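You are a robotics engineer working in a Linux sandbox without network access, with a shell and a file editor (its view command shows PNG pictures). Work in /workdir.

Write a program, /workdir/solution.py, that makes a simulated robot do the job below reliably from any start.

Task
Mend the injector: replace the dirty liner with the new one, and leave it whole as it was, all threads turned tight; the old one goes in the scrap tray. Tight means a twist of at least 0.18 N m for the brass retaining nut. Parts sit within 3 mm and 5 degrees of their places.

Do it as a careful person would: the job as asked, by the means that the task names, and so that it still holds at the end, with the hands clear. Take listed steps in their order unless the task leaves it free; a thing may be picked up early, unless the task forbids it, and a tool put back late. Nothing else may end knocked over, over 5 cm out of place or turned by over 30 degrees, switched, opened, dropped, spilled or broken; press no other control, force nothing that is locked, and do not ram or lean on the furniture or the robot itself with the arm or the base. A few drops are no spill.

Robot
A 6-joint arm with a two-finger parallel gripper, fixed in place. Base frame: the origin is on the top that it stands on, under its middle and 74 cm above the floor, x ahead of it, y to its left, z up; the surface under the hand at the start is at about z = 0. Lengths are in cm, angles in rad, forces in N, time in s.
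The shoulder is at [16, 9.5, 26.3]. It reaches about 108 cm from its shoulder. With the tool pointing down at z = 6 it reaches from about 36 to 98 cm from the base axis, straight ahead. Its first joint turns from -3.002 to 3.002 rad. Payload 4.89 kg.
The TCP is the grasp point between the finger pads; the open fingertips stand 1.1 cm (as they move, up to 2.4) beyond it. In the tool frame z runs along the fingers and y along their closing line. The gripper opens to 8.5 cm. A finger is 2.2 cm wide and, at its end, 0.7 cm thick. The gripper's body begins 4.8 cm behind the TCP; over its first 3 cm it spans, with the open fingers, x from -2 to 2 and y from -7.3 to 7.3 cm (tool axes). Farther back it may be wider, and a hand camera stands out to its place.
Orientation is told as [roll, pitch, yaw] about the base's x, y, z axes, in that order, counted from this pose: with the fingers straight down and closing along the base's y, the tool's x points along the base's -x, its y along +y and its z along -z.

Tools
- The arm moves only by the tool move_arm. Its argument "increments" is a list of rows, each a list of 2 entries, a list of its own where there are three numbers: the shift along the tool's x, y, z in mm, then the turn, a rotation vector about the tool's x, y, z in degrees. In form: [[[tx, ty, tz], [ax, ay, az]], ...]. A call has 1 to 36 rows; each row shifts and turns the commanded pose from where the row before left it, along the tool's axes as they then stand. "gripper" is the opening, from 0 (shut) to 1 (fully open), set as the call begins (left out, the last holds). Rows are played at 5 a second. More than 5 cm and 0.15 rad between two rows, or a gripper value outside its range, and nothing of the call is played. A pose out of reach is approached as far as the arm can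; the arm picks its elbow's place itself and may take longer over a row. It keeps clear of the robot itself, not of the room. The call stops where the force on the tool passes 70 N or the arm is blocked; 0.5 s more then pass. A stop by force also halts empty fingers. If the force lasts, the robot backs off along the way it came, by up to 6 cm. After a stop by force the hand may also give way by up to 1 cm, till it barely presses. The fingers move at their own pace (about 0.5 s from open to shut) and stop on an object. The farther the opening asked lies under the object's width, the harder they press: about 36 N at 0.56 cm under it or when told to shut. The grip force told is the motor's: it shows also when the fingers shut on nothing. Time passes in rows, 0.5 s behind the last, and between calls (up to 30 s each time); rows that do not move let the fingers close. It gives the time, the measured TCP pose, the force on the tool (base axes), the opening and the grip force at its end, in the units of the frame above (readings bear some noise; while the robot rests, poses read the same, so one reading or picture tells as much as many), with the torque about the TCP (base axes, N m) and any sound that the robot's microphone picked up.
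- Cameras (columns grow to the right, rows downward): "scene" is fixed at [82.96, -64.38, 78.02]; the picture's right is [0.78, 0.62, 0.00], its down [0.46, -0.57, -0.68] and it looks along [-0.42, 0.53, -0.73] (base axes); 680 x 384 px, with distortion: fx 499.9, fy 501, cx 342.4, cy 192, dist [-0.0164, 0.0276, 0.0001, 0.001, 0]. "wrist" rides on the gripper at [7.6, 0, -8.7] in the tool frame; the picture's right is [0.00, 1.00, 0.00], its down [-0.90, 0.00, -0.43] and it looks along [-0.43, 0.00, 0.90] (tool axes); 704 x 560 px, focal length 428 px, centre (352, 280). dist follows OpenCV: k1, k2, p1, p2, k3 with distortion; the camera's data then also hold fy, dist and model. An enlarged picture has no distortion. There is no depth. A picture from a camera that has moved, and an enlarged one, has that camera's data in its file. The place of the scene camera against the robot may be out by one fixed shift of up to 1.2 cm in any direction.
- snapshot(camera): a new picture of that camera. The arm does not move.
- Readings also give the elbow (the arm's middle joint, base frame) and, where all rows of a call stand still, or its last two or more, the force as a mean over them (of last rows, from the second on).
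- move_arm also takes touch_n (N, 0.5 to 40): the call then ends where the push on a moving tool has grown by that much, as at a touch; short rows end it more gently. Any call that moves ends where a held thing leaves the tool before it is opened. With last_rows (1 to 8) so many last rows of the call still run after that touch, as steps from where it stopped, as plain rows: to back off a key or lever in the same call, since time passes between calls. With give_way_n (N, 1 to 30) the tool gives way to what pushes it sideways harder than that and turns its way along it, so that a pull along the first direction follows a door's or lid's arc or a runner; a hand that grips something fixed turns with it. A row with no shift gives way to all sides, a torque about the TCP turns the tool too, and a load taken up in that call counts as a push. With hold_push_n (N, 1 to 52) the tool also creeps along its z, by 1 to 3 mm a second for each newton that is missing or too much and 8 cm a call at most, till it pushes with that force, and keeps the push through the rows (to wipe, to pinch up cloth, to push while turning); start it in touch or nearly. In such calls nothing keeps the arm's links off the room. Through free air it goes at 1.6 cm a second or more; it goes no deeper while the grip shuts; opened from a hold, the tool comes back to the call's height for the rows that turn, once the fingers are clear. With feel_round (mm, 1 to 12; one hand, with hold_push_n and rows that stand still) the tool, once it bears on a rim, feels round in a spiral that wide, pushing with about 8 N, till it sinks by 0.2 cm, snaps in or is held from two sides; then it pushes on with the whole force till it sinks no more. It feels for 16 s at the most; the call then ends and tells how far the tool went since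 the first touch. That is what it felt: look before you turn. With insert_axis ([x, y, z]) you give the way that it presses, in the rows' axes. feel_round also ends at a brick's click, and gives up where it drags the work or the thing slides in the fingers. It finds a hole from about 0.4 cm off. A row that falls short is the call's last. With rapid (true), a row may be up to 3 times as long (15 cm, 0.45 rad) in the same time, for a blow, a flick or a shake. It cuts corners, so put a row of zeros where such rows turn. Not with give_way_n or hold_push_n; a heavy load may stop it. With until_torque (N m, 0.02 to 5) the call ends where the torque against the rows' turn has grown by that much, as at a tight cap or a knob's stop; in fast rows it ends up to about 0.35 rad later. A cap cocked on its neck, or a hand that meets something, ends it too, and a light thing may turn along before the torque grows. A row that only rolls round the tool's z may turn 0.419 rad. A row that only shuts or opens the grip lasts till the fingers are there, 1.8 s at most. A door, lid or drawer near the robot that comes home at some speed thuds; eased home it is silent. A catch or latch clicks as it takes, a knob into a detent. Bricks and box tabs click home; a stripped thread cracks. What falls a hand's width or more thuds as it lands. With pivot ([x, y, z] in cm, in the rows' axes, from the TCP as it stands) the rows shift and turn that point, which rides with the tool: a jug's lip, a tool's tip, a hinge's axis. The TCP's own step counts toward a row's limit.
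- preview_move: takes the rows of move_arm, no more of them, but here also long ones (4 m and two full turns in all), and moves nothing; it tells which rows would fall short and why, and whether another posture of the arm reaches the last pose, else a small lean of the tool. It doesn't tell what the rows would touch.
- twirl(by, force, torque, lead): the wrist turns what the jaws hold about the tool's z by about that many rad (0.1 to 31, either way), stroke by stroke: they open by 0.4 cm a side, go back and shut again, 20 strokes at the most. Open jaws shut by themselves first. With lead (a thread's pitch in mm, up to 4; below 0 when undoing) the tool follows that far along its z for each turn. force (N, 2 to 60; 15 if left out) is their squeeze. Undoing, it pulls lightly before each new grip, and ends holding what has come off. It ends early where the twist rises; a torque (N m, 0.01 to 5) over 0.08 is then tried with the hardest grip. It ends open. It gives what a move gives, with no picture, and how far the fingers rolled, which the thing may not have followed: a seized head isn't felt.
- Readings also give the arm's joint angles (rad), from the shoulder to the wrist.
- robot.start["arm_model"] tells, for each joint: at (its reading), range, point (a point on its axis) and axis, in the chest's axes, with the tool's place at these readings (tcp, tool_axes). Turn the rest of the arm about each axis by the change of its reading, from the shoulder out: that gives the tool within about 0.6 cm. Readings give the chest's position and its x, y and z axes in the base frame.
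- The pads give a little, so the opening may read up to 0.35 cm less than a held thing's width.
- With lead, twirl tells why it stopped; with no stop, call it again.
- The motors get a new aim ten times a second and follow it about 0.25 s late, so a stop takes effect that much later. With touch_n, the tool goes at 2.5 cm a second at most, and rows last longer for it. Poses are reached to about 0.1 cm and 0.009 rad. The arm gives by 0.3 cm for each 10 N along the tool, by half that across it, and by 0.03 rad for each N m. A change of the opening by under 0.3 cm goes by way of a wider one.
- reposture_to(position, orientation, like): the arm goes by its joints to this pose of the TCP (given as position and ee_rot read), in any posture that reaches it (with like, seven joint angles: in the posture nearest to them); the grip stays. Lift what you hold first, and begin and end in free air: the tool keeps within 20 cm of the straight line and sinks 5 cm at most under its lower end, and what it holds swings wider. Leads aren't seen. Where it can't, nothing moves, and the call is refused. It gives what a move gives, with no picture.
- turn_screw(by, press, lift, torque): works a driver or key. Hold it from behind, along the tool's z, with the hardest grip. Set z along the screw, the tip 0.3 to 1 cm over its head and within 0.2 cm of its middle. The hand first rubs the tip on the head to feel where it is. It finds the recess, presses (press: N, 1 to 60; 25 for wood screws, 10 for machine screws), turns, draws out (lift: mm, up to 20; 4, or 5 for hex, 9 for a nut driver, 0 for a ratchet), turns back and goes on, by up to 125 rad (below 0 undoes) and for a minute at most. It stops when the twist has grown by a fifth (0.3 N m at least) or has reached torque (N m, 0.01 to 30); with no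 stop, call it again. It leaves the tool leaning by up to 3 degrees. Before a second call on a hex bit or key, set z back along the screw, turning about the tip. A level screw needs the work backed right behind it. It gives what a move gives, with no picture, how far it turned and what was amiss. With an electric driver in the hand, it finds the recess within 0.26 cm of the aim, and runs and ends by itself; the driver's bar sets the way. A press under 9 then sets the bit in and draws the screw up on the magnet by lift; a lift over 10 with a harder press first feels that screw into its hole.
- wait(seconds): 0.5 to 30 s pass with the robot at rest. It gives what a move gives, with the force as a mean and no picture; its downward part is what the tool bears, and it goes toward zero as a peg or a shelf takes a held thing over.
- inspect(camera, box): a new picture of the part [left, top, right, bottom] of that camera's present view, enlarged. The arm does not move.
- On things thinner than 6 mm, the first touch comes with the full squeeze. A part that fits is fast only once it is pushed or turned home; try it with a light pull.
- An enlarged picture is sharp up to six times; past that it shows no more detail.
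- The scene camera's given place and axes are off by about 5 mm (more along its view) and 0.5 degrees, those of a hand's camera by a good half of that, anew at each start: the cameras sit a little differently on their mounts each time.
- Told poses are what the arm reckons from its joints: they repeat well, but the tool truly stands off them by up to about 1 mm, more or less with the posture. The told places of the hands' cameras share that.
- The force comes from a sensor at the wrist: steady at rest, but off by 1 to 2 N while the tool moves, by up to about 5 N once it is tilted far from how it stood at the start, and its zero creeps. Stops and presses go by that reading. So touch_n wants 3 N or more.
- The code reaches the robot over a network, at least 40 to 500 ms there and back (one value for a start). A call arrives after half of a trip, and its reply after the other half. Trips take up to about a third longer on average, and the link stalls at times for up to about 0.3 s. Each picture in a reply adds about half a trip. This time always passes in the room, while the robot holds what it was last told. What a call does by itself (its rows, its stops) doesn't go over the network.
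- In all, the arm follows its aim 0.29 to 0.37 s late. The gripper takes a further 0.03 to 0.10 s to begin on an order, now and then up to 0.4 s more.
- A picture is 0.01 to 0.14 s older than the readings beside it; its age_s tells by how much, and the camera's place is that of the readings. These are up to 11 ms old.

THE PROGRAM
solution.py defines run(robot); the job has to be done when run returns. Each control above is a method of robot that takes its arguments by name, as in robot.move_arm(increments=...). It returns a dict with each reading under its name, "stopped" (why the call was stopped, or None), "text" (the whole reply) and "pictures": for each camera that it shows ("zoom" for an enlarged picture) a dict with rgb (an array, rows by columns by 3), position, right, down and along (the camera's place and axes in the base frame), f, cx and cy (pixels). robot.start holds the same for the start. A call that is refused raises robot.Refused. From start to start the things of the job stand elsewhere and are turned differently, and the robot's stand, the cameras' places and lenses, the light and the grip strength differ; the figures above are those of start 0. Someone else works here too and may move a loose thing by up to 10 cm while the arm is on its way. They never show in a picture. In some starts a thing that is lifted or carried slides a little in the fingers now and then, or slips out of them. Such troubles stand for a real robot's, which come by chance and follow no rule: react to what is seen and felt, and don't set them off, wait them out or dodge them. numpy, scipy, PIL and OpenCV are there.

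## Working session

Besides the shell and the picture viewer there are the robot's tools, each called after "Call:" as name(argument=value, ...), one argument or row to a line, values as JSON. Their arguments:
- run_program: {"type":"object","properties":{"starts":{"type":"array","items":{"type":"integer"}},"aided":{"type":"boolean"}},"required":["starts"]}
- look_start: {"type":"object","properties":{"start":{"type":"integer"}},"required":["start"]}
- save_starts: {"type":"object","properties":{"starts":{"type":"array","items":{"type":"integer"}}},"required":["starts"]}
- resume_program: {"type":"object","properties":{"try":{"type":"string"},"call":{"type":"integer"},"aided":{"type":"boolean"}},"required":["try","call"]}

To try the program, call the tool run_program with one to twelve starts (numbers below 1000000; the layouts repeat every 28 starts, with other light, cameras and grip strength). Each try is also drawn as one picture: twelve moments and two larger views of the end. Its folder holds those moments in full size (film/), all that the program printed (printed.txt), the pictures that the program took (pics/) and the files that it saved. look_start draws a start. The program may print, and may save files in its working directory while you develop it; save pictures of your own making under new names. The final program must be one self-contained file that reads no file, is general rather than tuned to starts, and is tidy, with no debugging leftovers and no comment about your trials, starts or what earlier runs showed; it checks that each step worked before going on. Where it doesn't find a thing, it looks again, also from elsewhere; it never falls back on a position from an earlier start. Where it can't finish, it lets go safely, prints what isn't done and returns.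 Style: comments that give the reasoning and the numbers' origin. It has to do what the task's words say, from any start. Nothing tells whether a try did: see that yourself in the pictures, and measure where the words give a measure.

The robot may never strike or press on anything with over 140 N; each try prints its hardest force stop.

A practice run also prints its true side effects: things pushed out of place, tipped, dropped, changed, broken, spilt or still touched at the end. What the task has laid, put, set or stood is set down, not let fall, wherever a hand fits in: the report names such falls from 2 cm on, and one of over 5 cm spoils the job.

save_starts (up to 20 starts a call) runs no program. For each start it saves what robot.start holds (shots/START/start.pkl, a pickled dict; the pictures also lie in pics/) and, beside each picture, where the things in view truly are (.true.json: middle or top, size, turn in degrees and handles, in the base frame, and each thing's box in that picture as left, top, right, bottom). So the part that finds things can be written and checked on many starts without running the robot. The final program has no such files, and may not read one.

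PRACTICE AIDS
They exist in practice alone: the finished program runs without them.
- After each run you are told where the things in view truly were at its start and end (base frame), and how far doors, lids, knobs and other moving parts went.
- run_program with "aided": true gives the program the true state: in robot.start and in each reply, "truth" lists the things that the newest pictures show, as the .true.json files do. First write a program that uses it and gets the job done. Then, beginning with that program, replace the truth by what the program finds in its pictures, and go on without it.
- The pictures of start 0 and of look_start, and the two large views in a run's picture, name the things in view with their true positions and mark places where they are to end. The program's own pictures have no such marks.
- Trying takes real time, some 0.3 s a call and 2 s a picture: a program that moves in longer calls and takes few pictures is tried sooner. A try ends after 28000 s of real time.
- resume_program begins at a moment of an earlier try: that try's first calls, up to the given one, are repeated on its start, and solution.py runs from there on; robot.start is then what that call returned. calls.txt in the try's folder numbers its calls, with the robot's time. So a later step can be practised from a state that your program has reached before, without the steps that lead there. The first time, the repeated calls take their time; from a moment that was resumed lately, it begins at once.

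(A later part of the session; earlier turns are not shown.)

```bash
cd /workdir && cat src/10_head.py src/20_shapes.py
```

```text
"""Replace the liner of the injector.

The leaflet builds the injector up as liner, septum head (with its green cap),
brass nut.  So the nut is undone and parked, the head is parked with the cap left
tight on it, the dirty liner is laid in the scrap tray, and the new liner, the head
and the nut go back in that order.  Every part is looked for anew before it is
gripped or fitted, since loose things may be moved or slip from the fingers.

Lengths are in cm and angles in rad.  Sizes were measured in enlarged pictures.
"""
from contextlib import suppress
from dataclasses import dataclass, replace
from itertools import product

import cv2
import numpy as np
from scipy.optimize import least_squares
from scipy.spatial import KDTree
from scipy.spatial.transform import Rotation

X, Y, UP = np.eye(3)


class Trouble(Exception):
    """A step went wrong in a way that a new look and another try may mend."""


class Slipped(Trouble):
    """The held part has left the fingers."""


class NoWay(Trouble):
    """No pose of the hand for the purpose is both clear and in reach."""


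def unit(v):
    return v / np.linalg.norm(v, axis=-1, keepdims=True)


def norm(v):
    return float(np.linalg.norm(v))


def wrap(angle):
    return (angle + np.pi) % (2 * np.pi) - np.pi


def turned(rotvec):
    return Rotation.from_rotvec(rotvec).as_matrix()


def heading(yaw):
    return np.array([np.cos(yaw), np.sin(yaw), 0.0])


def at_height(p, z):
    return np.array([p[0], p[1], z], float)


def apart(p, q):
    """Distance between two points as seen from above."""
    return norm(p[:2] - q[:2])


def ring(radius, z, n=20):
    return np.array([radius * heading(a) + z * UP for a in np.arange(n) * 2 * np.pi / n])


def grid(middle, half, step):
    """A level table of points round a middle."""
    steps = step * np.arange(-round(half / step), round(half / step) + 1)
    return middle + steps[:, None, None] * X + steps[:, None] * Y


# ------------------------------------------------------------------ the parts

# Heights over the work top.
COLLAR, TUBES = 5.7, 7.3                # the stand's steel collar and copper tubes
SOCKET = 4.4                            # the post in which the new liner stands
SEAT = 8.8                              # the injector's top face, on which the head sits
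NUT_TIGHT, NUT_FREE = 8.3, 8.9          # the nut's foot when tight, and on top of its thread
LINER_HOME, LINER_SPARE = 2.6, 1.0      # a liner's foot in the injector, and on its board
PITCH = 0.2                             # of the nut's thread


@dataclass(frozen=True)
class Slab:
    """A flat, oblong thing on the work top."""
    name: str
    length: float
    width: float
    height: float
    floor: float            # height at which things rest on it

    def outside(self, offsets, yaw):
        """How far points, counted from its middle, lie outside of its outline."""
        return np.maximum(np.abs(offsets @ heading(yaw)) - self.length / 2,
                          np.abs(offsets @ heading(yaw + np.pi / 2)) - self.width / 2)


STAND = Slab('stand', 13.0, 10.0, 1.2, 1.2)
BOARD = Slab('liner board', 11.0, 8.0, 1.0, 1.0)
TRAY = Slab('scrap tray', 14.0, 10.0, 2.4, 0.4)
FITTINGS = np.array([[4.4, 2.55, 0.0], [-4.4, 2.55, 0.0]])     # the tubes' feet on the stand


@dataclass(frozen=True)
class Shape:
    """A round part, with heights counted from its foot."""
    name: str
    solids: tuple           # (radius, bottom, top) of the cylinders that hide edges
    rings: tuple            # (radius, height) of the circular edges
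    sides: tuple = ()       # (radius, bottom, top) of the walls whose outline shows
    colour: str = ''        # the colour that it is first picked out by,
    mark: float = 0.0       # the height of that colour's middle
    area: tuple = ()        # and the least and most cm2 of it that a picture shows
    sure: float = 0.35      # least edge score; a fit to the wrong place gets about 0.2
    width: float = 0.0      # between the fingers
    hold: float = 0.0       # height of the TCP when it is taken from above
    waist: float = 0.0      # height of the pads' corner when it is taken lying
    entry: float = 0.0      # height over the work top at which its foot is clear of the injector
    home: float = 0.0       # and at which it comes to rest there

    @property
    def length(self):
        return max(z for _, z in self.rings)

    @property
    def opening(self):
        """Of the fingers round it: 0.8 cm of room on each side."""
        return self.width + 1.6


# The holds keep the fingertips 0.25 cm above the nut's foot, well above the head's
# flange and just above the liner's O-ring, so each can be seated before it is let go.
NUT = Shape('brass nut', solids=((1.7, 0, 1.6),),
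            rings=((1.7, 1.6), (0.94, 1.6), (1.76, 0.06), (1.22, 0)),
            sides=((1.78, 0.1, 1.5),),
            colour='brass', mark=0.8, area=(3.0, 16.0), sure=0.45,
            width=3.55, hold=2.5, waist=1.65, entry=SEAT + 4.0, home=NUT_FREE)
HEAD = Shape('septum head', solids=((1.15, 0, 0.3), (0.9, 0.3, 2.95), (0.77, 2.95, 4.0)),
             rings=((0.295, 4.0), (0.78, 4.0), (0.84, 3.0), (1.16, 0.3), (1.16, 0)),
             sides=((0.9, 0.3, 2.95), (0.85, 3.0, 3.9)),
             colour='green', mark=3.55, area=(0.6, 4.5),
             width=1.8, hold=3.3, waist=2.2, entry=LINER_HOME + 7.85, home=SEAT)
# A glass tube with an O-ring 6.33 cm up and a band from 6.85 to 7.25 cm.
LINER = Shape('new liner', solids=((0.315, 0, 7.85), (0.46, 6.27, 6.4)),
              rings=((0.49, 6.33), (0.315, 6.45), (0.315, 6.85), (0.315, 7.25),
                     (0.315, 7.85), (0.2, 7.85), (0.315, 0)),
              sides=((0.315, 0, 7.85),),
              colour='red', mark=7.05, area=(0.02, 0.6), sure=0.3,
              width=0.63, hold=8.98, waist=7.3, entry=SEAT, home=LINER_HOME)
OLD_LINER = replace(LINER, name='dirty liner', colour='brown', mark=3.9, area=(1.5, 7.0))

# What shows of the parts where something else is round them.
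CAP = replace(HEAD, rings=HEAD.rings[:3], sides=((0.9, 1.5, 2.95), (0.85, 3.0, 3.9)))
NUT_ON = replace(NUT, solids=NUT.solids + ((0.9, 1.6, 4.5),))
SPARE = replace(LINER, rings=LINER.rings[:-1], sides=((0.315, 3.6, 7.85),))
# The injector's top face, whose height counts as the foot: empty, and with a liner in it.
BORE = Shape('injector', solids=(), rings=((0.36, -0.1), (0.46, 0), (1.17, 0)))
LINED = Shape('injector', solids=((0.315, 0, 1.65), (0.46, 0.07, 0.2)),
              rings=((1.17, 0), (0.49, 0.13), (0.315, 0.25), (0.315, 0.65), (0.315, 1.05),
                     (0.315, 1.65), (0.2, 1.65)),
              sides=((0.315, 0.25, 1.65),), sure=0.3)
RELINED = replace(LINED, colour=LINER.colour, mark=0.85, area=LINER.area)


@dataclass
class Pose:
    foot: np.ndarray
    axis: np.ndarray
    score: float = 0.0

    def at(self, height):
        return self.foot + height * self.axis

    def seen_from(self, p, axes):
        return Pose(axes.T @ (self.foot - p), axes.T @ self.axis, self.score)

    def carried_by(self, p, axes):
        return Pose(p + axes @ self.foot, axes @ self.axis)
```

```bash
cd /workdir && cat src/30_vision.py
```

```text
# --------------------------------------------------------------------- seeing

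# OpenCV hue (0 to 180) from and to, least saturation, least brightness.
COLOURS = {'green': (55, 82, 80, 35), 'brass': (17, 34, 100, 35), 'red': (170, 6, 110, 40),
           'yellow': (17, 34, 120, 70), 'brown': (4, 17, 60, 30)}


class View:
    """A picture with its camera; mount is the camera's error in its own axes."""

    def __init__(self, raw, mount=np.zeros(6)):
        self.rgb = np.ascontiguousarray(raw['rgb'])
        self.f = np.array([raw['f'], raw.get('fy', raw['f'])])
        self.centre = np.array([raw['cx'], raw['cy']])
        self.told = (np.array(raw['position'], float),
                     np.column_stack([raw['right'], raw['down'], raw['along']]))
        self.remount(mount)
        self.tensors = {}

    def remount(self, mount):
        eye, axes = self.told
        self.eye, self.axes = eye + axes @ mount[:3], axes @ turned(mount[3:])

    def pixel(self, points):
        q = (points - self.eye) @ self.axes
        return self.centre + self.f * q[..., :2] / np.maximum(q[..., 2:], 1e-3)

    def ray(self, pixel):
        return unit(self.axes @ np.append((pixel - self.centre) / self.f, 1))

    def on_level(self, pixel, z):
        ray = self.ray(pixel)
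        return self.eye + ray * (z - self.eye[2]) / ray[2]

    def scale(self, point):
        """Pixels per cm at a point."""
        return self.f[0] / max((point - self.eye) @ self.axes[:, 2], 1.0)

    def shows(self, points):
        uv = self.pixel(points)
        return np.all((uv > 1) & (uv < np.array(self.rgb.shape[1::-1]) - 2), axis=-1)

    def sample(self, image, points):
        """Values of an image of this view at a table of points; 0 outside of it."""
        uv = np.clip(self.pixel(points), -9, 9999).astype(np.float32)
        return cv2.remap(image, uv, None, cv2.INTER_LINEAR)

    def mask(self, colour):
        hue, sat, val = cv2.split(cv2.cvtColor(cv2.GaussianBlur(self.rgb, (0, 0), 0.7),
                                               cv2.COLOR_RGB2HSV))
        low, high, least_sat, least_val = COLOURS[colour]
        in_hue = (hue.astype(int) - low) % 180 <= (high - low) % 180
        return (in_hue & (sat >= least_sat) & (val >= least_val)).astype(np.uint8)

    def blobs(self, colour):
        """Middle pixel and area of each patch of a colour, the largest first."""
        _, _, stats, middles = cv2.connectedComponentsWithStats(self.mask(colour))
        found = zip(middles[1:], stats[1:, cv2.CC_STAT_AREA])
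        return sorted((blob for blob in found if blob[1] >= 3), key=lambda blob: -blob[1])

    def bare(self):
        """Mask of the blue work top, whose tint is learnt from the picture itself."""
        logs = np.log(cv2.GaussianBlur(self.rgb, (0, 0), 1.2).astype(np.float32) + 4)
        red, green, blue = cv2.split(logs)
        blueness, greenness = blue - red, green - (red + blue) / 2
        likely = (blueness > 0.2) & (np.abs(greenness) < 0.15) & (blue > np.log(70))
        if likely.mean() < 0.03:
            return np.zeros_like(red)
        return ((np.abs(blueness / np.median(blueness[likely]) - 1.15) < 0.45)
                & (np.abs(greenness - np.median(greenness[likely])) < 0.07)
                & (green > np.median(green[likely]) - 0.7)).astype(np.float32)

    def tensor(self, blur):
        """Colour structure tensor, scaled so that a step edge gives its contrast squared."""
        blur = max(round(blur * 2) / 2, 1.0)
        if blur not in self.tensors:
            lab = cv2.cvtColor(self.rgb.astype(np.float32) / 255, cv2.COLOR_RGB2Lab)
            lab = cv2.GaussianBlur(lab, (0, 0), blur) * (2.5 * blur / 8)
            gx, gy = cv2.Sobel(lab, -1, 1, 0), cv2.Sobel(lab, -1, 0, 1)
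            self.tensors[blur] = np.dstack([(gx * gx).sum(2), 2 * (gx * gy).sum(2),
                                            (gy * gy).sum(2)])
        return self.tensors[blur]


def outline(shape, pose, view):
    """Points and tangents of the part's edges that the view can show."""
    towards = view.eye - pose.foot
    height = towards @ pose.axis
    out = towards - height * pose.axis + 1e-6
    frame = np.array([unit(out), np.cross(pose.axis, unit(out)), pose.axis])
    points, tangents = [], []
    for r, z in shape.rings:
        a = np.linspace(0, 2 * np.pi, int(20 + 20 * r), endpoint=False)
        points.append(np.column_stack([r * np.cos(a), r * np.sin(a), 0 * a + z]))
        tangents.append(np.column_stack([-np.sin(a), np.cos(a), 0 * a]))
    for r, bottom, top in shape.sides:
        z = np.arange(bottom + 0.1, top, 0.25)
        a = np.arccos(min(r / norm(out), 1.0))
        for side in (a, -a) if a > 0 else ():
            points.append(r * heading(side) + z[:, None] * UP)
            tangents.append(np.tile(UP, (len(z), 1)))
    points, tangents = np.vstack(points), np.vstack(tangents)
    sight = np.array([norm(out), 0, height]) - points
    nearest = -(points * sight)[:, :2].sum(1) / (sight[:, :2] ** 2).sum(1)
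    seen = view.shows(pose.foot + points @ frame)
    for r, bottom, top in shape.solids:
        # A solid, shrunk a little to spare its own edges, hides what lies behind it.
        ends = (np.array([[bottom + 0.02], [top - 0.02]]) - points[:, 2]) / (sight[:, 2] + 1e-9)
        first, last = np.clip(np.sort(ends, axis=0), 0, 1)
        closest = points + np.clip(nearest, first, last)[:, None] * sight
        seen &= (first >= last) | (np.hypot(closest[:, 0], closest[:, 1]) > r - 0.02)
    return pose.foot + points[seen] @ frame, tangents[seen] @ frame


def edge_scores(shape, pose, views, pivot, moves, blur):
    """How well the edges show (0 to 1) after each small move [shift, turn about pivot]."""
    total = np.zeros(len(moves))
    for view in views:
        points, tangents = outline(shape, pose, view)
        if len(points) < 20:
            continue
        along = unit(view.pixel(points + 0.01 * tangents) - view.pixel(points) + 1e-9)
        across = np.column_stack([along[:, 1] ** 2, -along.prod(1), along[:, 0] ** 2])
        moved = points + moves[:, None, :3] + np.cross(moves[:, None, 3:], points - pivot)
        tensor = view.sample(view.tensor(blur * view.scale(pivot)), moved)
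        contrast = np.sqrt(np.maximum((tensor * across).sum(2), 0))
        # Saturating at about 10 Lab units keeps one strong false edge from winning.
        total += (contrast / (contrast + 10)).mean(1)
    return total / len(views)


def fit(shape, views, guess, freedom, pivot=None, seeds=4):
    """The pose near guess whose edges match the views best.

    Each row of freedom is a move [shift, turn about pivot] of one standard deviation.
    The best of many random poses are refined on ever less blurred edges, each round
    drawing from the spread of the best tenth of the round before.
    """
    rng = np.random.default_rng(0)
    freedom = np.array(freedom, float)
    pivot = guess.at(shape.mark) if pivot is None else pivot

    def placed(draw):
        move = draw @ freedom
        turn = turned(move[3:])
        return Pose(pivot + move[:3] + turn @ (guess.foot - pivot), turn @ guess.axis)

    def rated(draws, middle, blur):
        scores = edge_scores(shape, placed(middle), views, pivot + (middle @ freedom)[:3],
                             (draws - middle) @ freedom, blur)
        return scores - 0.002 * (draws ** 2).sum(1)    # a tie goes to the guess

    n = len(freedom)
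    draws = rng.normal(size=(500 * n, n))
    draws = draws[np.argsort(-rated(draws, np.zeros(n), 0.05))]
    results = []
    while len(results) < seeds and len(draws):
        middle, spread = draws[0], 0.3 ** 2 * np.eye(n)
        draws = draws[np.linalg.norm(draws - middle, axis=1) > 0.6]
        for blur in (0.04, 0.03, 0.03, 0.015, 0.015, 0.015, 0.015):
            batch = rng.multivariate_normal(middle, spread, 60 * n)
            best = batch[np.argsort(-rated(batch, middle, blur))[:6 * n]]
            spread = 1.5 * (best - middle).T @ (best - middle) / len(best) + 1e-6 * np.eye(n)
            middle = best.mean(0)
        results.append(placed(middle))
        results[-1].score = rated(middle[None], middle, 0.015)[0]
    return max(results, key=lambda pose: pose.score)


def shifts(size, *directions):
    return [np.append(size * d, np.zeros(3)) for d in directions]


def turns(size, *axes):
    return [np.append(np.zeros(3), size * a) for a in axes]


def crossing(view_a, pixel_a, view_b, pixel_b):
    """Where two lines of sight come closest, and how far apart they are there."""
    a, b = view_a.ray(pixel_a), view_b.ray(pixel_b)
    s, t = np.linalg.lstsq(np.column_stack([a, -b]), view_b.eye - view_a.eye, rcond=None)[0]
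    p, q = view_a.eye + s * a, view_b.eye + t * b
    return (p + q) / 2, norm(p - q)


def spot_injector(view):
    """The whole injector: a green cap over a ring of brass (on the leaflet that is under 0.3)."""
    brass = view.mask('brass').astype(np.float32)
    for pixel, area in view.blobs('green'):
        cap = at_height(view.on_level(pixel, SEAT + HEAD.mark), 0)
        around = cap + np.array([ring(1.5, 9.2), ring(1.5, 9.9)])
        if (0.8 < area / view.scale(cap + 12 * UP) ** 2 < 5
                and view.sample(brass, around).mean() > 0.45):
            return at_height(cap, SEAT)
    return None


def spot_slab(view, slab, near, least):
    """Middle and yaw of a slab: its colour just inside the outline, bare top just outside.

    A slab in full view scores about 0.9; one grey slab taken for the other, up to 0.73.
    """
    cells = grid(at_height(near, 0.7 * slab.height), 39.0, 0.3)
    bare, yellow = view.bare(), view.mask('yellow').astype(np.float32)
    inside, around = (1 - bare) * (1 - yellow), bare
    if slab is TRAY:    # the fingers may hide a third of it; wooden floor scores under 0.5
        inside, around, least = yellow, (1 - yellow + bare) / 2, least - 0.2
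    inside, around = view.sample(inside, cells), view.sample(around, cells)
    best, found = least, None
    for yaw in np.radians(np.arange(0, 180, 5)):
        out = slab.outside(grid(0 * X, 9.6, 0.3), yaw)
        inner, outer = np.abs(out + 0.6) < 0.4, np.abs(out - 0.85) < 0.4
        score = (cv2.filter2D(inside, -1, inner / inner.sum(), borderType=cv2.BORDER_CONSTANT)
                 * cv2.filter2D(around, -1, outer / outer.sum(), borderType=cv2.BORDER_CONSTANT))
        if score.max() > best:
            best, found = score.max(), (at_height(cells.reshape(-1, 3)[score.argmax()], 0), yaw)
    if found and slab is STAND:
        # The brass fittings tell which way round it stands.
        middle, yaw = found
        brass = view.mask('brass').astype(np.float32)
        sides = [view.sample(brass, middle + (FITTINGS @ turned(-a * UP))[:, None] + ring(0.4, 1.9))
                 for a in (yaw, yaw + np.pi)]
        found = middle, yaw + np.pi * (sides[1].sum() > sides[0].sum())
    return found


def candidates(shape, view_a, view_b):
    """Places where patches of a part's colour and size in two views are the same thing."""
    places = []
    patches_b = view_b.blobs(shape.colour)[:40]
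    for pixel_a, area_a in view_a.blobs(shape.colour)[:40]:
        for pixel_b, area_b in patches_b:
            place, miss = crossing(view_a, pixel_a, view_b, pixel_b)
            sizes = area_a / view_a.scale(place) ** 2, area_b / view_b.scale(place) ** 2
            if (miss < 0.7 and -1.0 < place[2] < 16
                    and all(shape.area[0] < size < shape.area[1] for size in sizes)):
                places.append(place)
    return places


def patch(shape, view, mark):
    """The patch of a part's colour and size that lies nearest to a place, at its height."""
    places = [view.on_level(pixel, mark[2]) for pixel, area in view.blobs(shape.colour)
              if shape.area[0] < area / view.scale(mark) ** 2 < shape.area[1]]
    return min(places, key=lambda place: apart(place, mark), default=None)


def standing(shape, view, foot):
    """The pose of an upright part whose height is known, if the view shows it near there."""
    if shape.colour:
        mark = patch(shape, view, foot + shape.mark * UP)
        if mark is None:
            return None
        foot = mark - shape.mark * UP
    pose = fit(shape, [view], Pose(foot, UP), shifts(0.25, X, Y))
    return pose if pose.score > shape.sure else None


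def mounting(views, marks, error):
    """The camera's mounting error, the cap's foot and the worst miss, from views of the cap.

    The misses are weighed by what is to be expected: the given error for a sighting,
    3 mm and 0.3 degrees for the mounting, and 0.7 mm for the cap's height.
    """
    pixels = [view.pixel(mark) for view, mark in zip(views, marks)]

    def misses(values):
        mark, sights = values[6:], []
        for view, pixel in zip(views, pixels):
            view.remount(values[:6])
            sights.append((view.pixel(mark) - pixel) / view.scale(mark))
        return np.concatenate([np.ravel(sights) / error, values[:3] / 0.3, values[3:6] / 0.005,
                               [(mark[2] - SEAT - CAP.mark) / 0.07]])

    best = least_squares(misses, np.append(np.zeros(6), marks[-1])).x
    return best[:6], at_height(best[6:], SEAT), np.abs(misses(best)).max()


def any_pose(shape, views, mark):
    """The best fit among standing, upside down and lying in any direction."""
    axes = [UP, -UP] + [heading(a) for a in np.arange(16) * np.pi / 8]
    fits = []
    for axis in axes:
        side = unit(np.cross(axis, UP if axis[2] == 0 else X))
        freedom = shifts(0.15, X, Y) + shifts(0.3, UP) + turns(0.1, side, np.cross(axis, side))
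        fits.append(fit(shape, views, Pose(mark - shape.mark * axis, axis), freedom, seeds=1))
    return max(fits, key=lambda pose: pose.score)
```

```bash
cd /workdir && cat src/40_arm.py src/50_bench.py
```

```text
# --------------------------------------------------------------------- moving

DOWN = np.diag([-1.0, 1.0, -1.0])           # tool axes at orientation [0, 0, 0]
CAMERA = np.array([7.6, 0.0, -8.7])         # the wrist camera, in the tool frame
CAMERA_AXES = np.column_stack([Y, [-0.902, 0, -0.431], [-0.431, 0, 0.902]])
FULL_OPENING = 8.5
WRIST_TURN = 2.8                            # usable part of the last joint's +-3.05 rad
STILL = [[0.0, 0.0, 0.0], [0.0, 0.0, 0.0]]


def hand_axes(yaw, lean=0.0):
    """Tool axes; a lean over 0 brings the wrist towards the yaw and the camera on top."""
    return turned(yaw * UP) @ DOWN @ turned(lean * Y)


def yaw_of(axes):
    return np.arctan2(-axes[0, 1], axes[1, 1])


def bearing(p):
    """The first joint's angle with the upright hand at p.

    By the arm's model that joint stands at x = 6 and the wrist 13.4 cm beside the arm.
    """
    reach = np.hypot(p[0] - 6, p[1])
    return np.arctan2(p[1], p[0] - 6) - np.arcsin(min(13.4 / reach, 1.0))


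def fingertips(opening):
    """How far the fingertips stand beyond the TCP: they swing on links of 5.7 cm."""
    return 2.4 - 0.92 * (5.7 - np.sqrt(5.7 ** 2 - (opening / 2 - 0.5) ** 2))


def path(p0, axes0, p1, axes1, step, turn=0.13):
    """Poses along a straight line; the yaw goes the way round that the last joint allows."""
    yaw0, yaw1 = yaw_of(axes0), yaw_of(axes1)
    swing = (wrap(bearing(p1) - bearing(p0))
             + wrap(yaw1 - bearing(p1)) - wrap(yaw0 - bearing(p0)))
    tilt = Rotation.from_matrix(axes0.T @ turned(-swing * UP) @ axes1).as_rotvec()
    n = int(np.ceil(max(norm(p1 - p0) / step, (abs(swing) + norm(tilt)) / turn, 1)))
    return [(p0 + s * (p1 - p0), turned(s * swing * UP) @ axes0 @ turned(s * tilt))
            for s in np.linspace(0, 1, n + 1)]


def rows_along(poses):
    return [[(10 * a0.T @ (p1 - p0)).tolist(),
             Rotation.from_matrix(a0.T @ a1).as_rotvec(degrees=True).tolist()]
            for (p0, a0), (p1, a1) in zip(poses, poses[1:])]


class Arm:
    """Absolute moves, grips and calibrated pictures on top of the robot's calls."""

    def __init__(self, robot):
        self.robot = robot
        self.mount = np.zeros(6)
        self.width = 0.0        # of the part in the fingers; 0 while they are empty
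        self.read(robot.start)
        # Rows count from the commanded pose, which the arm reaches to about 1 mm.
        self.aim, self.aim_axes = self.p, self.axes

    def read(self, reply):
        self.p = np.array(reply['position'], float)
        self.axes = Rotation.from_euler('xyz', reply['ee_rot']).as_matrix() @ DOWN
        self.force = np.array(reply.get('mean force', reply['contact_force']), float)
        self.twist = reply['wrist_torque'][2]
        self.gap = reply['finger_gap']
        self.wrist = reply['joint angles'][-1]
        self.stopped = reply['stopped']

    def play(self, rows, **options):
        """Runs rows till they end or are stopped."""
        for first in range(0, len(rows), 36):
            self.read(self.robot.move_arm(increments=rows[first:first + 36], **options))
            if self.stopped:
                self.aim, self.aim_axes = self.p, self.axes
                break

    def check_hold(self):
        if self.width and self.gap < max(self.width - 0.45, 0.25):
            self.width = 0.0
            raise Slipped('the part slipped from the fingers')

    def move(self, p, axes=None, step=4.0, touch=None, opening=None):
        """Goes straight to a pose.  With touch (N), tells whether a touch ended the move."""
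        axes = self.aim_axes if axes is None else axes
        start, start_axes = self.aim, self.aim_axes
        options = {} if touch is None else {'touch_n': touch}
        if opening is not None:
            options['gripper'] = opening / FULL_OPENING
        self.aim, self.aim_axes = p, axes
        self.play(rows_along(path(start, start_axes, p, axes, step)), **options)
        if self.stopped and self.width:
            self.pause()        # fingers that have lost their part need time to shut
        self.check_hold()
        if touch and self.aim is not p:
            # After a touch the command lies on the line, as far along as the tool got.
            way = unit(p - start)
            self.aim, self.aim_axes = start + way * (way @ (self.p - start)), axes
            return True
        if self.aim is not p or norm(self.p - p) > 0.6:
            self.aim, self.aim_axes = self.p, self.axes
            raise Trouble(f'the hand did not get to {np.round(p, 1)}')
        return False

    def shift(self, by, **options):
        return self.move(self.aim + by, **options)

    def settle(self, point, target, tries=6):
        """Brings a point of the tool frame over a target, to 0.4 mm if the joints let it."""
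        for _ in range(tries):
            error = at_height(target - self.p - self.axes @ point, 0)
            if norm(error) < 0.04:
                break
            self.shift(0.7 * error)

    def roll(self, angle, advance=0.0, step=0.4, **options):
        """Turns about the tool's z (clockwise from above) and advances along it."""
        n = int(np.ceil(abs(angle) / step))
        self.aim = self.aim + advance * self.aim_axes[:, 2]
        self.aim_axes = self.aim_axes @ turned(angle * UP)
        self.play([[[0.0, 0.0, 10 * advance / n], [0.0, 0.0, np.degrees(angle) / n]]] * n,
                  **options)
        self.check_hold()
        return bool(self.stopped)

    def pause(self):
        self.play([STILL] * 2)

    def open(self, opening):
        self.width = 0.0
        self.play([STILL], gripper=opening / FULL_OPENING)

    def grip(self, width, name):
        """Shuts with the full force; the opening then tells whether it is on the part."""
        before = self.gap
        self.play([STILL] * 2, gripper=0.0)
        shut = self.gap
        if abs(shut - width) > min(0.3, width / 4):
            self.open(before)
            raise Trouble(f'the fingers shut to {shut} cm, not on the {name}')
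        self.width = width

    def ease(self):
        """Gives way to a side load: the arm yields 0.015 cm for each newton across it."""
        side = at_height(self.force, 0)
        if norm(side) > 2.5:
            self.shift(0.015 * side)
        return norm(side) > 2.5

    def reaches(self, poses):
        """Whether the arm can go from where it is through these poses."""
        poses = [(self.aim, self.aim_axes), *poses]
        for step in (6.0, 12.0, 40.0):      # as finely as the 36 rows of a preview allow
            rows = [row for (p0, a0), (p1, a1) in zip(poses, poses[1:])
                    for row in rows_along(path(p0, a0, p1, a1, step, step / 20))]
            if len(rows) <= 36:
                break
        try:
            return 'would fall short' not in self.robot.preview_move(increments=rows)['text']
        except self.robot.Refused:
            return False

    def snapshot(self):
        return View(self.robot.snapshot(camera='wrist')['pictures']['wrist'], self.mount)

    def zoom(self, point, size):
        """An enlarged wrist picture, size cm high at the point; six times at the most."""
        whole = self.robot.start['pictures']['wrist']
        frame = np.array(whole['rgb'].shape[1::-1], float)
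        q = CAMERA_AXES.T @ (self.axes.T @ (point - self.p) - CAMERA)
        half = frame / 2 * np.clip(size * whole['f'] / max(q[2], 1.0) / frame[1], 1 / 6, 1)
        middle = np.clip(frame / 2 + whole['f'] * q[:2] / max(q[2], 1.0), half, frame - half)
        box = [int(v) for v in (*(middle - half), *(middle + half))]
        return View(self.robot.inspect(camera='wrist', box=box)['pictures']['zoom'], self.mount)


# -------------------------------------------------------------- keeping clear

TALL = 27.0     # the leaflet's height, which is assumed for everything not seen to be lower


def hand_boxes(opening):
    """The hand as boxes in the tool frame, each the from and to of x, |y| and z."""
    tip, half = fingertips(opening), opening / 2
    return np.array([
        [[-1.1, 1.1], [half, half + 0.8], [tip - 3.8, tip]],            # pads
        [[-1.1, 1.1], [half, half + 1.5], [tip - 3.8, tip - 1.2]],      # their backs
        [[-1.8, 1.8], [half, half + 3.0], [-4.8, tip - 3.5]],           # links
        [[-2.0, 2.0], [0, 5.5 + 0.42 * half], [-7.8, -4.8]],            # knuckles
        [[-4.0, 4.0], [0, 5.5 + 0.42 * half], [-11.0, -7.8]],           # body
        [[-4.8, 4.8], [0, 4.8], [-30.0, -11.0]],                        # wrist
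        [[3.0, 10.2], [0, 2.5], [-13.5, -7.5]]])                        # camera


def lowest(axes, opening):
    """For each box of the hand, the height of its lowest corner over the TCP."""
    boxes = hand_boxes(opening)
    boxes[:, 1, 0] = -boxes[:, 1, 1]
    return (boxes * axes[2][:, None]).min(2).sum(1)


def post(place, radius, bottom, top):
    """Points on an upright cylinder."""
    levels = np.linspace(bottom, top, int((top - bottom) / 0.7) + 2)
    return at_height(place, 0) + np.vstack([ring(radius, z, int(6 + 8 * radius)) for z in levels])


class Bench:
    """Point clouds of the known things, and a map of where unknown ones stand."""
    CELL = 0.5

    def __init__(self, middle):
        self.cells = grid(at_height(middle, 0), 55.0, self.CELL)
        self.unseen = np.ones(self.cells.shape[:2], bool)
        self.slabs = {}         # middle and yaw of each
        self.clouds = {}        # by name

    def add(self, view):
        self.unseen &= view.sample(view.bare(), self.cells) < 0.7

    def note_slab(self, slab, middle, yaw):
        self.slabs[slab] = middle, yaw
        self.unseen &= slab.outside(self.cells - middle, yaw) > 2.5     # with its shadow
        points = grid(0 * X, 7.0, 0.5).reshape(-1, 3)
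        out = slab.outside(points, 0.0)
        points[:, 2] = np.where(out > -0.4, slab.height, slab.floor)
        parts = [points[out <= 0]]
        if slab is BOARD:
            parts.append(post(0 * X, 1.4, slab.height, SOCKET))
        if slab is STAND:
            parts += [post(foot, 0.7, slab.height, 2.2) for foot in FITTINGS]
            # A hand can't come down under a tube, so each counts as a wall.
            parts += [post(s * foot, 0.2, slab.height, TUBES)
                      for foot in FITTINGS for s in np.linspace(0.3, 1, 6)]
            parts.append(post(0 * X, 2.1, slab.height, COLLAR))
            self.clouds['injector'] = post(middle, 1.2, COLLAR, SEAT)
        self.clouds[slab.name] = middle + np.vstack(parts) @ turned(-yaw * UP)

    def note_part(self, shape, pose):
        frame = Rotation.align_vectors([pose.axis], [UP])[0].as_matrix()
        body = post(0 * X, shape.solids[0][0], 0, shape.length)
        self.clouds[shape.name] = pose.foot + body @ frame.T

    def support(self, place):
        """The height at which a thing rests at this place."""
        return max([slab.floor for slab, (middle, yaw) in self.slabs.items()
                    if slab.outside(place - middle, yaw) < 0], default=0.0)

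    def tall(self):
        """The cells of unknown things.  Specks and thin lines are grain or shadows."""
        return cv2.morphologyEx(self.unseen.astype(np.uint8), cv2.MORPH_OPEN, np.ones((9, 9))) > 0

    def room(self, free):
        """For each cell, how far the nearest one is that is not free."""
        closed = cv2.morphologyEx(free.astype(np.uint8), cv2.MORPH_CLOSE, np.ones((3, 3)))
        return self.CELL * cv2.distanceTransform(closed, cv2.DIST_L2, 5)

    def obstacles(self, near, without=(), floor=0.0):
        close = np.linalg.norm(self.cells - at_height(near, 0), axis=2) < 40
        columns = self.cells[::4, ::4][(self.tall() & close)[::4, ::4]]
        points = np.vstack([columns + z * UP for z in np.linspace(1, TALL, 8)]
                           + [cloud for name, cloud in self.clouds.items() if name not in without])
        return points[points[:, 2] > floor + 0.05]


def clearance(obstacles, p, axes, opening):
    """The least distance from the hand to the obstacles and, but for the fingers, the top."""
    q = (obstacles - p) @ axes
    q = q[(np.abs(q[:, :2]) < 15).all(1) & (q[:, 2] < 8)]
    q[:, 1] = np.abs(q[:, 1])
    boxes = hand_boxes(opening)[:, None]
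    outside = np.maximum(np.maximum(boxes[..., 0] - q, q - boxes[..., 1]), 0)
    gaps = np.linalg.norm(outside, axis=2)
    return min(gaps.min(initial=5.0), p[2] + lowest(axes, opening)[3:].min())


def link_clearance(obstacles, p, axes):
    """The same for the two wrist joints beside the hand, as balls of 6.5 cm radius.

    By the arm's model they lie 24 cm behind the TCP: one 10 cm aside, the next 12.7 cm on.
    """
    behind = p - 24.2 * axes[:, 2]
    across = heading(bearing(behind) + np.pi / 2)
    first = behind + 10 * unit(np.cross(across, axes[:, 2]))
    balls = np.array([first, first - 12.7 * across])
    nearest = np.linalg.norm(obstacles[:, None] - balls, axis=2).min(initial=30.0)
    return min(nearest, first[2]) - 6.5
```

```bash
cd /workdir && cat src/60_job.py
```

```text
# ---------------------------------------------------------- finding the things

HIGH = 32.0         # TCP height that clears the leaflet
GUARD = 10.0        # N: a move among the things ends at such a touch


class Scout:
    """Gets the hand about the bench and keeps track of where the things are."""

    def __init__(self, robot):
        self.robot = robot
        self.arm = Arm(robot)
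        self.bench = None
        self.seat = None        # middle of the injector's top face
        self.top = CAP          # what the injector shows there at present
        self.places = {}        # the loose parts' last known poses
        self.lost = set()       # parts that have left the fingers unbidden since
        self.held = None        # the part in the fingers
        self.grasp = None       # and its pose in the tool frame

    def held_pose(self):
        return self.grasp.carried_by(self.arm.p, self.arm.axes)

    def hang(self, axes):
        """How far the hand, and what it holds, reach below the TCP."""
        depth = -lowest(axes, self.arm.gap).min()
        if self.held:
            ends = [axes @ self.grasp.at(z) for z in (0, self.held.length)]
            aslant = norm((axes @ self.grasp.axis)[:2])
            depth = max(depth, aslant * self.held.width / 2 - min(end[2] for end in ends))
        return depth

    def over_all(self, axes):
        """The TCP height at which hand and load pass over the injector and all lower things."""
        stack = HEAD.length + NUT.length if self.lost else self.top.length
        return SEAT + stack + 1.2 + self.hang(axes)

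    def route(self, p, axes):
        """Poses that lead up, across above everything on the way, and down.

        Near its own base the arm has few turns of the wrist to spare, so the second
        choice is to make the turn above the injector.
        """
        arm = self.arm
        if apart(arm.aim, p) < 0.5 and np.trace(arm.aim_axes.T @ axes) > 2.99:
            return [(p, axes)] if arm.reaches([(p, axes)]) else None
        obstacles = self.bench.obstacles(p, without=self.bench.clouds)
        for via in ([], [(self.seat, arm.aim_axes), (self.seat, axes)]):
            stops = [(arm.aim, arm.aim_axes), *via, (p, axes)]
            way = [pose for a, b in zip(stops, stops[1:]) for pose in path(*a, *b, 4.0, 0.4)]
            level = max(max(self.over_all(a) for _, a in way), min(arm.aim[2], p[2]))
            while level < HIGH and min(clearance(obstacles, at_height(q, level), a, arm.gap)
                                       for q, a in way[1:-1] or way) < 1.0:
                level += 3
            first = 0 if arm.aim[2] < level - 0.2 else 1
            last = None if p[2] < level - 0.2 else -1
            poses = [(at_height(q, level), a) for q, a in stops[first:last]] + [(p, axes)]
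            if arm.reaches(poses):
                return poses
        return None

    def travel(self, p, axes, opening=None):
        """Follows a route; among the things the hand goes down slowly and with a guard."""
        arm, poses = self.arm, self.route(p, axes)
        if poses is None:
            raise NoWay(f'{np.round(p, 1)} is out of reach')
        for pose in poses[:-1]:
            arm.move(*pose)
        clear = self.over_all(axes)
        if p[2] > clear - 0.3:
            arm.move(p, axes, opening=opening)
            return
        if arm.aim[2] > clear + 0.5:
            arm.move(at_height(p, clear), axes)
        if arm.move(p, axes, opening=opening, touch=GUARD):
            raise Trouble('the hand met something on its way down')

    def choose(self, options, opening, without=(), floor=0.0, least=0.2):
        """Of some (cost, TCP, axes, ...), the one in reach with most room for the least cost."""
        obstacles = self.bench.obstacles(options[0][1] if options else self.seat, without, floor)
        rated = []
        for option in options:
            cost, p, axes = option[:3]
            room, turn = clearance(obstacles, p, axes, opening), wrap(yaw_of(axes) - bearing(p))
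            if room >= least and abs(turn) < WRIST_TURN - 0.1:
                links = np.clip(link_clearance(obstacles, p, axes), -8, 3)
                rated.append((min(room, 2.5) + 0.4 * links - 0.1 * abs(turn + self.arm.wrist) - cost,
                              option))
        for _, option in sorted(rated, key=lambda entry: -entry[0])[:25]:
            if self.route(*option[1:3]):
                return option[1:]
        raise NoWay('there is no clear way for the hand')

    def yaws(self, p, n=12):
        """The present turn of the wrist first, then others all round."""
        return bearing(p) - self.arm.wrist + np.arange(n) * 2 * np.pi / n

    def go_above(self, place, aside=0.0, yaw=None):
        """Brings the camera to a safe height, where the fingers don't hide the place."""
        options = [(0.1 * ahead + (0 if yaw is None else abs(wrap(a - yaw))),
                    at_height(place - ahead * heading(a) + aside * heading(a + np.pi / 2), HIGH),
                    hand_axes(a)) for a in self.yaws(place) for ahead in (3, 12)]
        self.travel(*self.choose(options, self.arm.gap, least=-1))

    def take_in(self, view, near, sought=None):
        """Enters what a picture shows into the map; tells whether the sought slab is in it."""
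        self.bench.add(view)
        seen = []
        for slab in (STAND, BOARD, TRAY):
            found = spot_slab(view, slab, near, 0.75 if slab is sought else 0.85)
            if found:
                self.bench.note_slab(slab, *found)
                seen.append(slab)
        if STAND in seen and apart(self.seat, self.bench.slabs[STAND][0]) > 1.0:
            self.seat = at_height(self.bench.slabs[STAND][0], SEAT)
        return sought in seen

    def find_slab(self, slab):
        """Looks from above where a slab last was, then from other sides and all round."""
        near = self.bench.slabs.get(slab, [self.seat])[0]
        for attempt, place in enumerate([near] * 3 + list(near + ring(17.0, 0, 6))):
            with suppress(NoWay):
                self.go_above(place, yaw=bearing(place) + 1.5 * (-1) ** attempt if attempt else None)
                if self.take_in(self.arm.snapshot(), place, slab):
                    return self.bench.slabs[slab]
        raise Trouble(f'the {slab.name} is nowhere to be seen')

    def survey(self):
        """Finds the injector, calibrates the wrist camera on it and maps the bench."""
        arm = self.arm
        arm.move(at_height(arm.aim, max(arm.aim[2], HIGH)))
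        scene = View(self.robot.snapshot(camera='scene')['pictures']['scene'])
        lookouts = [55 * heading(a) for a in sorted(
            np.arange(-1.8, 2.0, 0.6), key=lambda a: abs(a - np.arctan2(arm.p[1], arm.p[0])))]
        for place in [self.seat, spot_injector(scene)] + lookouts:
            if place is None:
                continue
            axes = hand_axes(bearing(place) + np.pi / 2)
            if apart(arm.aim, place) > 40:      # round the robot's own base, not over it
                arm.move(at_height(50 * unit(at_height(arm.aim + place, 0)), HIGH), axes)
            arm.move(at_height(place, HIGH), axes)
            first = arm.snapshot()
            self.seat = spot_injector(first)
            if self.seat is not None:
                break
        else:
            raise Trouble('the injector is nowhere to be seen')
        self.calibrate()
        first.remount(arm.mount)
        self.bench = Bench(self.seat)
        self.bench.add(scene)
        self.take_in(first, self.seat)
        self.take_in(arm.snapshot(), self.seat, STAND)
        for slab in (STAND, BOARD, TRAY):
            if slab not in self.bench.slabs:
                self.find_slab(slab)
        self.note_spare()

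    def calibrate(self):
        """Finds the camera's mounting error (some 3 mm) from views of the cap.

        Opposite turns of the wrist show where the tool's axis runs in the picture; the
        other heights and shifts separate the camera's place from its direction.
        """
        arm, views, marks = self.arm, [], []
        for turn, z, ahead, aside in ((1, 24, 0, 5), (1, 16.5, 0, 0), (0, 16.5, 4, -2),
                                      (-1, 16.5, 0, 0), (-1, 22, -3, -5), (-1, HIGH, 0, 0)):
            axes = hand_axes(bearing(self.seat) + turn * np.pi / 2)
            arm.move(at_height(self.seat, z) + axes @ np.array([ahead, aside, 0]), axes)
            views.append(arm.zoom(self.seat + CAP.mark * UP, 4.5))
            marks.append(patch(CAP, views[-1], self.seat + CAP.mark * UP))
            if marks[-1] is None:
                raise Trouble('lost sight of the green cap')
            self.seat = at_height(marks[-1], SEAT)
        # The green patches give it to 0.3 mm, and from there the cap's edges to 0.1 mm.
        _, seat, rough_miss = mounting(views, marks, 0.03)
        marks = [fit(CAP, [view], Pose(seat, UP), shifts(0.06, X, Y, UP)).at(CAP.mark)
                 for view in views]
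        mount, seat, miss = mounting(views, marks, 0.01)
        if max(rough_miss, miss) > 6:
            raise Trouble('the views of the cap disagree')
        arm.mount, self.seat = mount, seat

    def look_closely(self, shape, foot, axes, opening=None):
        """Looks at an upright part from just above it, past whatever the hand holds."""
        p = at_height(foot, foot[2] + shape.length + 2.0 + self.hang(axes))
        if self.held:
            p -= at_height(axes @ self.grasp.foot + 2.5 * unit(at_height(axes @ CAMERA, 0)), 0)
        self.travel(p, axes, opening)
        return standing(shape, self.arm.zoom(foot + shape.mark * UP, 5.5), foot)

    def locate_stand(self, axes, opening=None):
        """Measures where the injector is now; the stand is loose and may have been moved."""
        for _ in range(4):
            pose = self.look_closely(self.top, self.seat, axes, opening)
            if pose is None:
                self.seat = at_height(self.find_slab(STAND)[0], SEAT)
                continue
            moved, self.seat = apart(pose.foot, self.seat), pose.foot
            if moved < 0.8:
                return
        raise Trouble('the injector does not look as it should')

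    def note_spare(self):
        """The new liner is to be expected within 0.6 cm of its board's middle."""
        self.remember(LINER, Pose(at_height(self.bench.slabs[BOARD][0], LINER_SPARE), UP))

    def remember(self, shape, pose):
        self.places[shape] = pose
        self.bench.note_part(shape, pose)
        self.lost.discard(shape)
        return pose

    def locate(self, shape):
        """Where a loose part is now.  One that stood is first looked for where it stood."""
        for attempt in range(3):
            pose = self.places[shape]
            if shape not in self.lost and pose.axis[2] > 0.99:
                options = [(0, pose.at(shape.hold), hand_axes(a)) for a in self.yaws(pose.foot)]
                try:
                    _, axes = self.choose(options, shape.opening, [shape.name, 'injector'],
                                          pose.foot[2], least=0.05)
                except NoWay:
                    return self.remember(shape, self.search(shape, pose.foot))
                seen = self.look_closely(SPARE if shape is LINER else shape, pose.foot, axes,
                                         shape.opening)
                if seen:
                    return self.remember(shape, seen)
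                if shape is LINER and attempt == 0:
                    self.find_slab(BOARD)
                    self.note_spare()
                    continue
            pose = self.remember(shape, self.search(shape, pose.at(shape.mark)))
            if pose.axis[2] <= 0.99 or self.on_injector(pose):
                return pose
        return pose

    def on_injector(self, pose):
        return pose.axis[2] > 0.8 and apart(pose.foot, self.seat) < 1.2 and pose.foot[2] > 2.0

    def search(self, shape, near):
        """Finds a part wherever it is, by its colour in two pictures and then by its edges."""
        self.bench.clouds.pop(shape.name, None)
        near, tried = at_height(near, 1.0), []
        for attempt, place in enumerate([near] * 2 + list(near + ring(20.0, 0, 6)) + [near]):
            with suppress(NoWay):
                views = []
                for aside in (-5, 5):
                    yaw = bearing(place) + 1.5 * (-1) ** attempt
                    self.go_above(place, aside, yaw_of(self.arm.axes) if views else yaw)
                    views.append(self.arm.zoom(place, 32.0))
                self.take_in(self.arm.snapshot(), place)
                # The leaflet has pictures of all the parts.
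                tall = self.bench.cells[self.bench.tall()]
                for spot in sorted(candidates(shape, *views), key=lambda p: apart(p, near))[:5]:
                    if (np.linalg.norm(tall - at_height(spot, 0), axis=1).min(initial=9.0) > 0.5
                            and sum(norm(spot - other) < 1.5 for other in tried) < 2):
                        tried.append(spot)
                        pose = self.examine(shape, spot)
                        if pose:
                            return pose
        raise Trouble(f'the {shape.name} is nowhere to be seen')

    def examine(self, shape, place):
        """The full pose of a part at a place, from enlarged pictures of two sides."""
        views = []
        for _ in range(2):
            options = [(0.15 * z, at_height(place - 3 * heading(a), z), hand_axes(a))
                       for a in self.yaws(place, 8) for z in (max(17.0, place[2] + 8), 24.0, HIGH)
                       if not views or 1.2 < abs(wrap(a - yaw_of(self.arm.axes))) < 2.4]
            self.travel(*self.choose(options, self.arm.gap, least=1.5))
            views.append(self.arm.zoom(place, 2.2 * max(shape.length, 3.6)))
        places = candidates(shape, *views)
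        if not places:
            return None
        pose = any_pose(shape, views, min(places, key=lambda p: norm(p - place)))
        if pose.score < shape.sure or min(pose.foot[2], pose.at(shape.length)[2]) < -0.4:
            return None
        floor = self.bench.support(pose.foot)
        if pose.axis[2] > 0.98 and abs(pose.foot[2] - floor) < 0.5:
            return Pose(at_height(pose.foot, floor), UP)
        return pose
```

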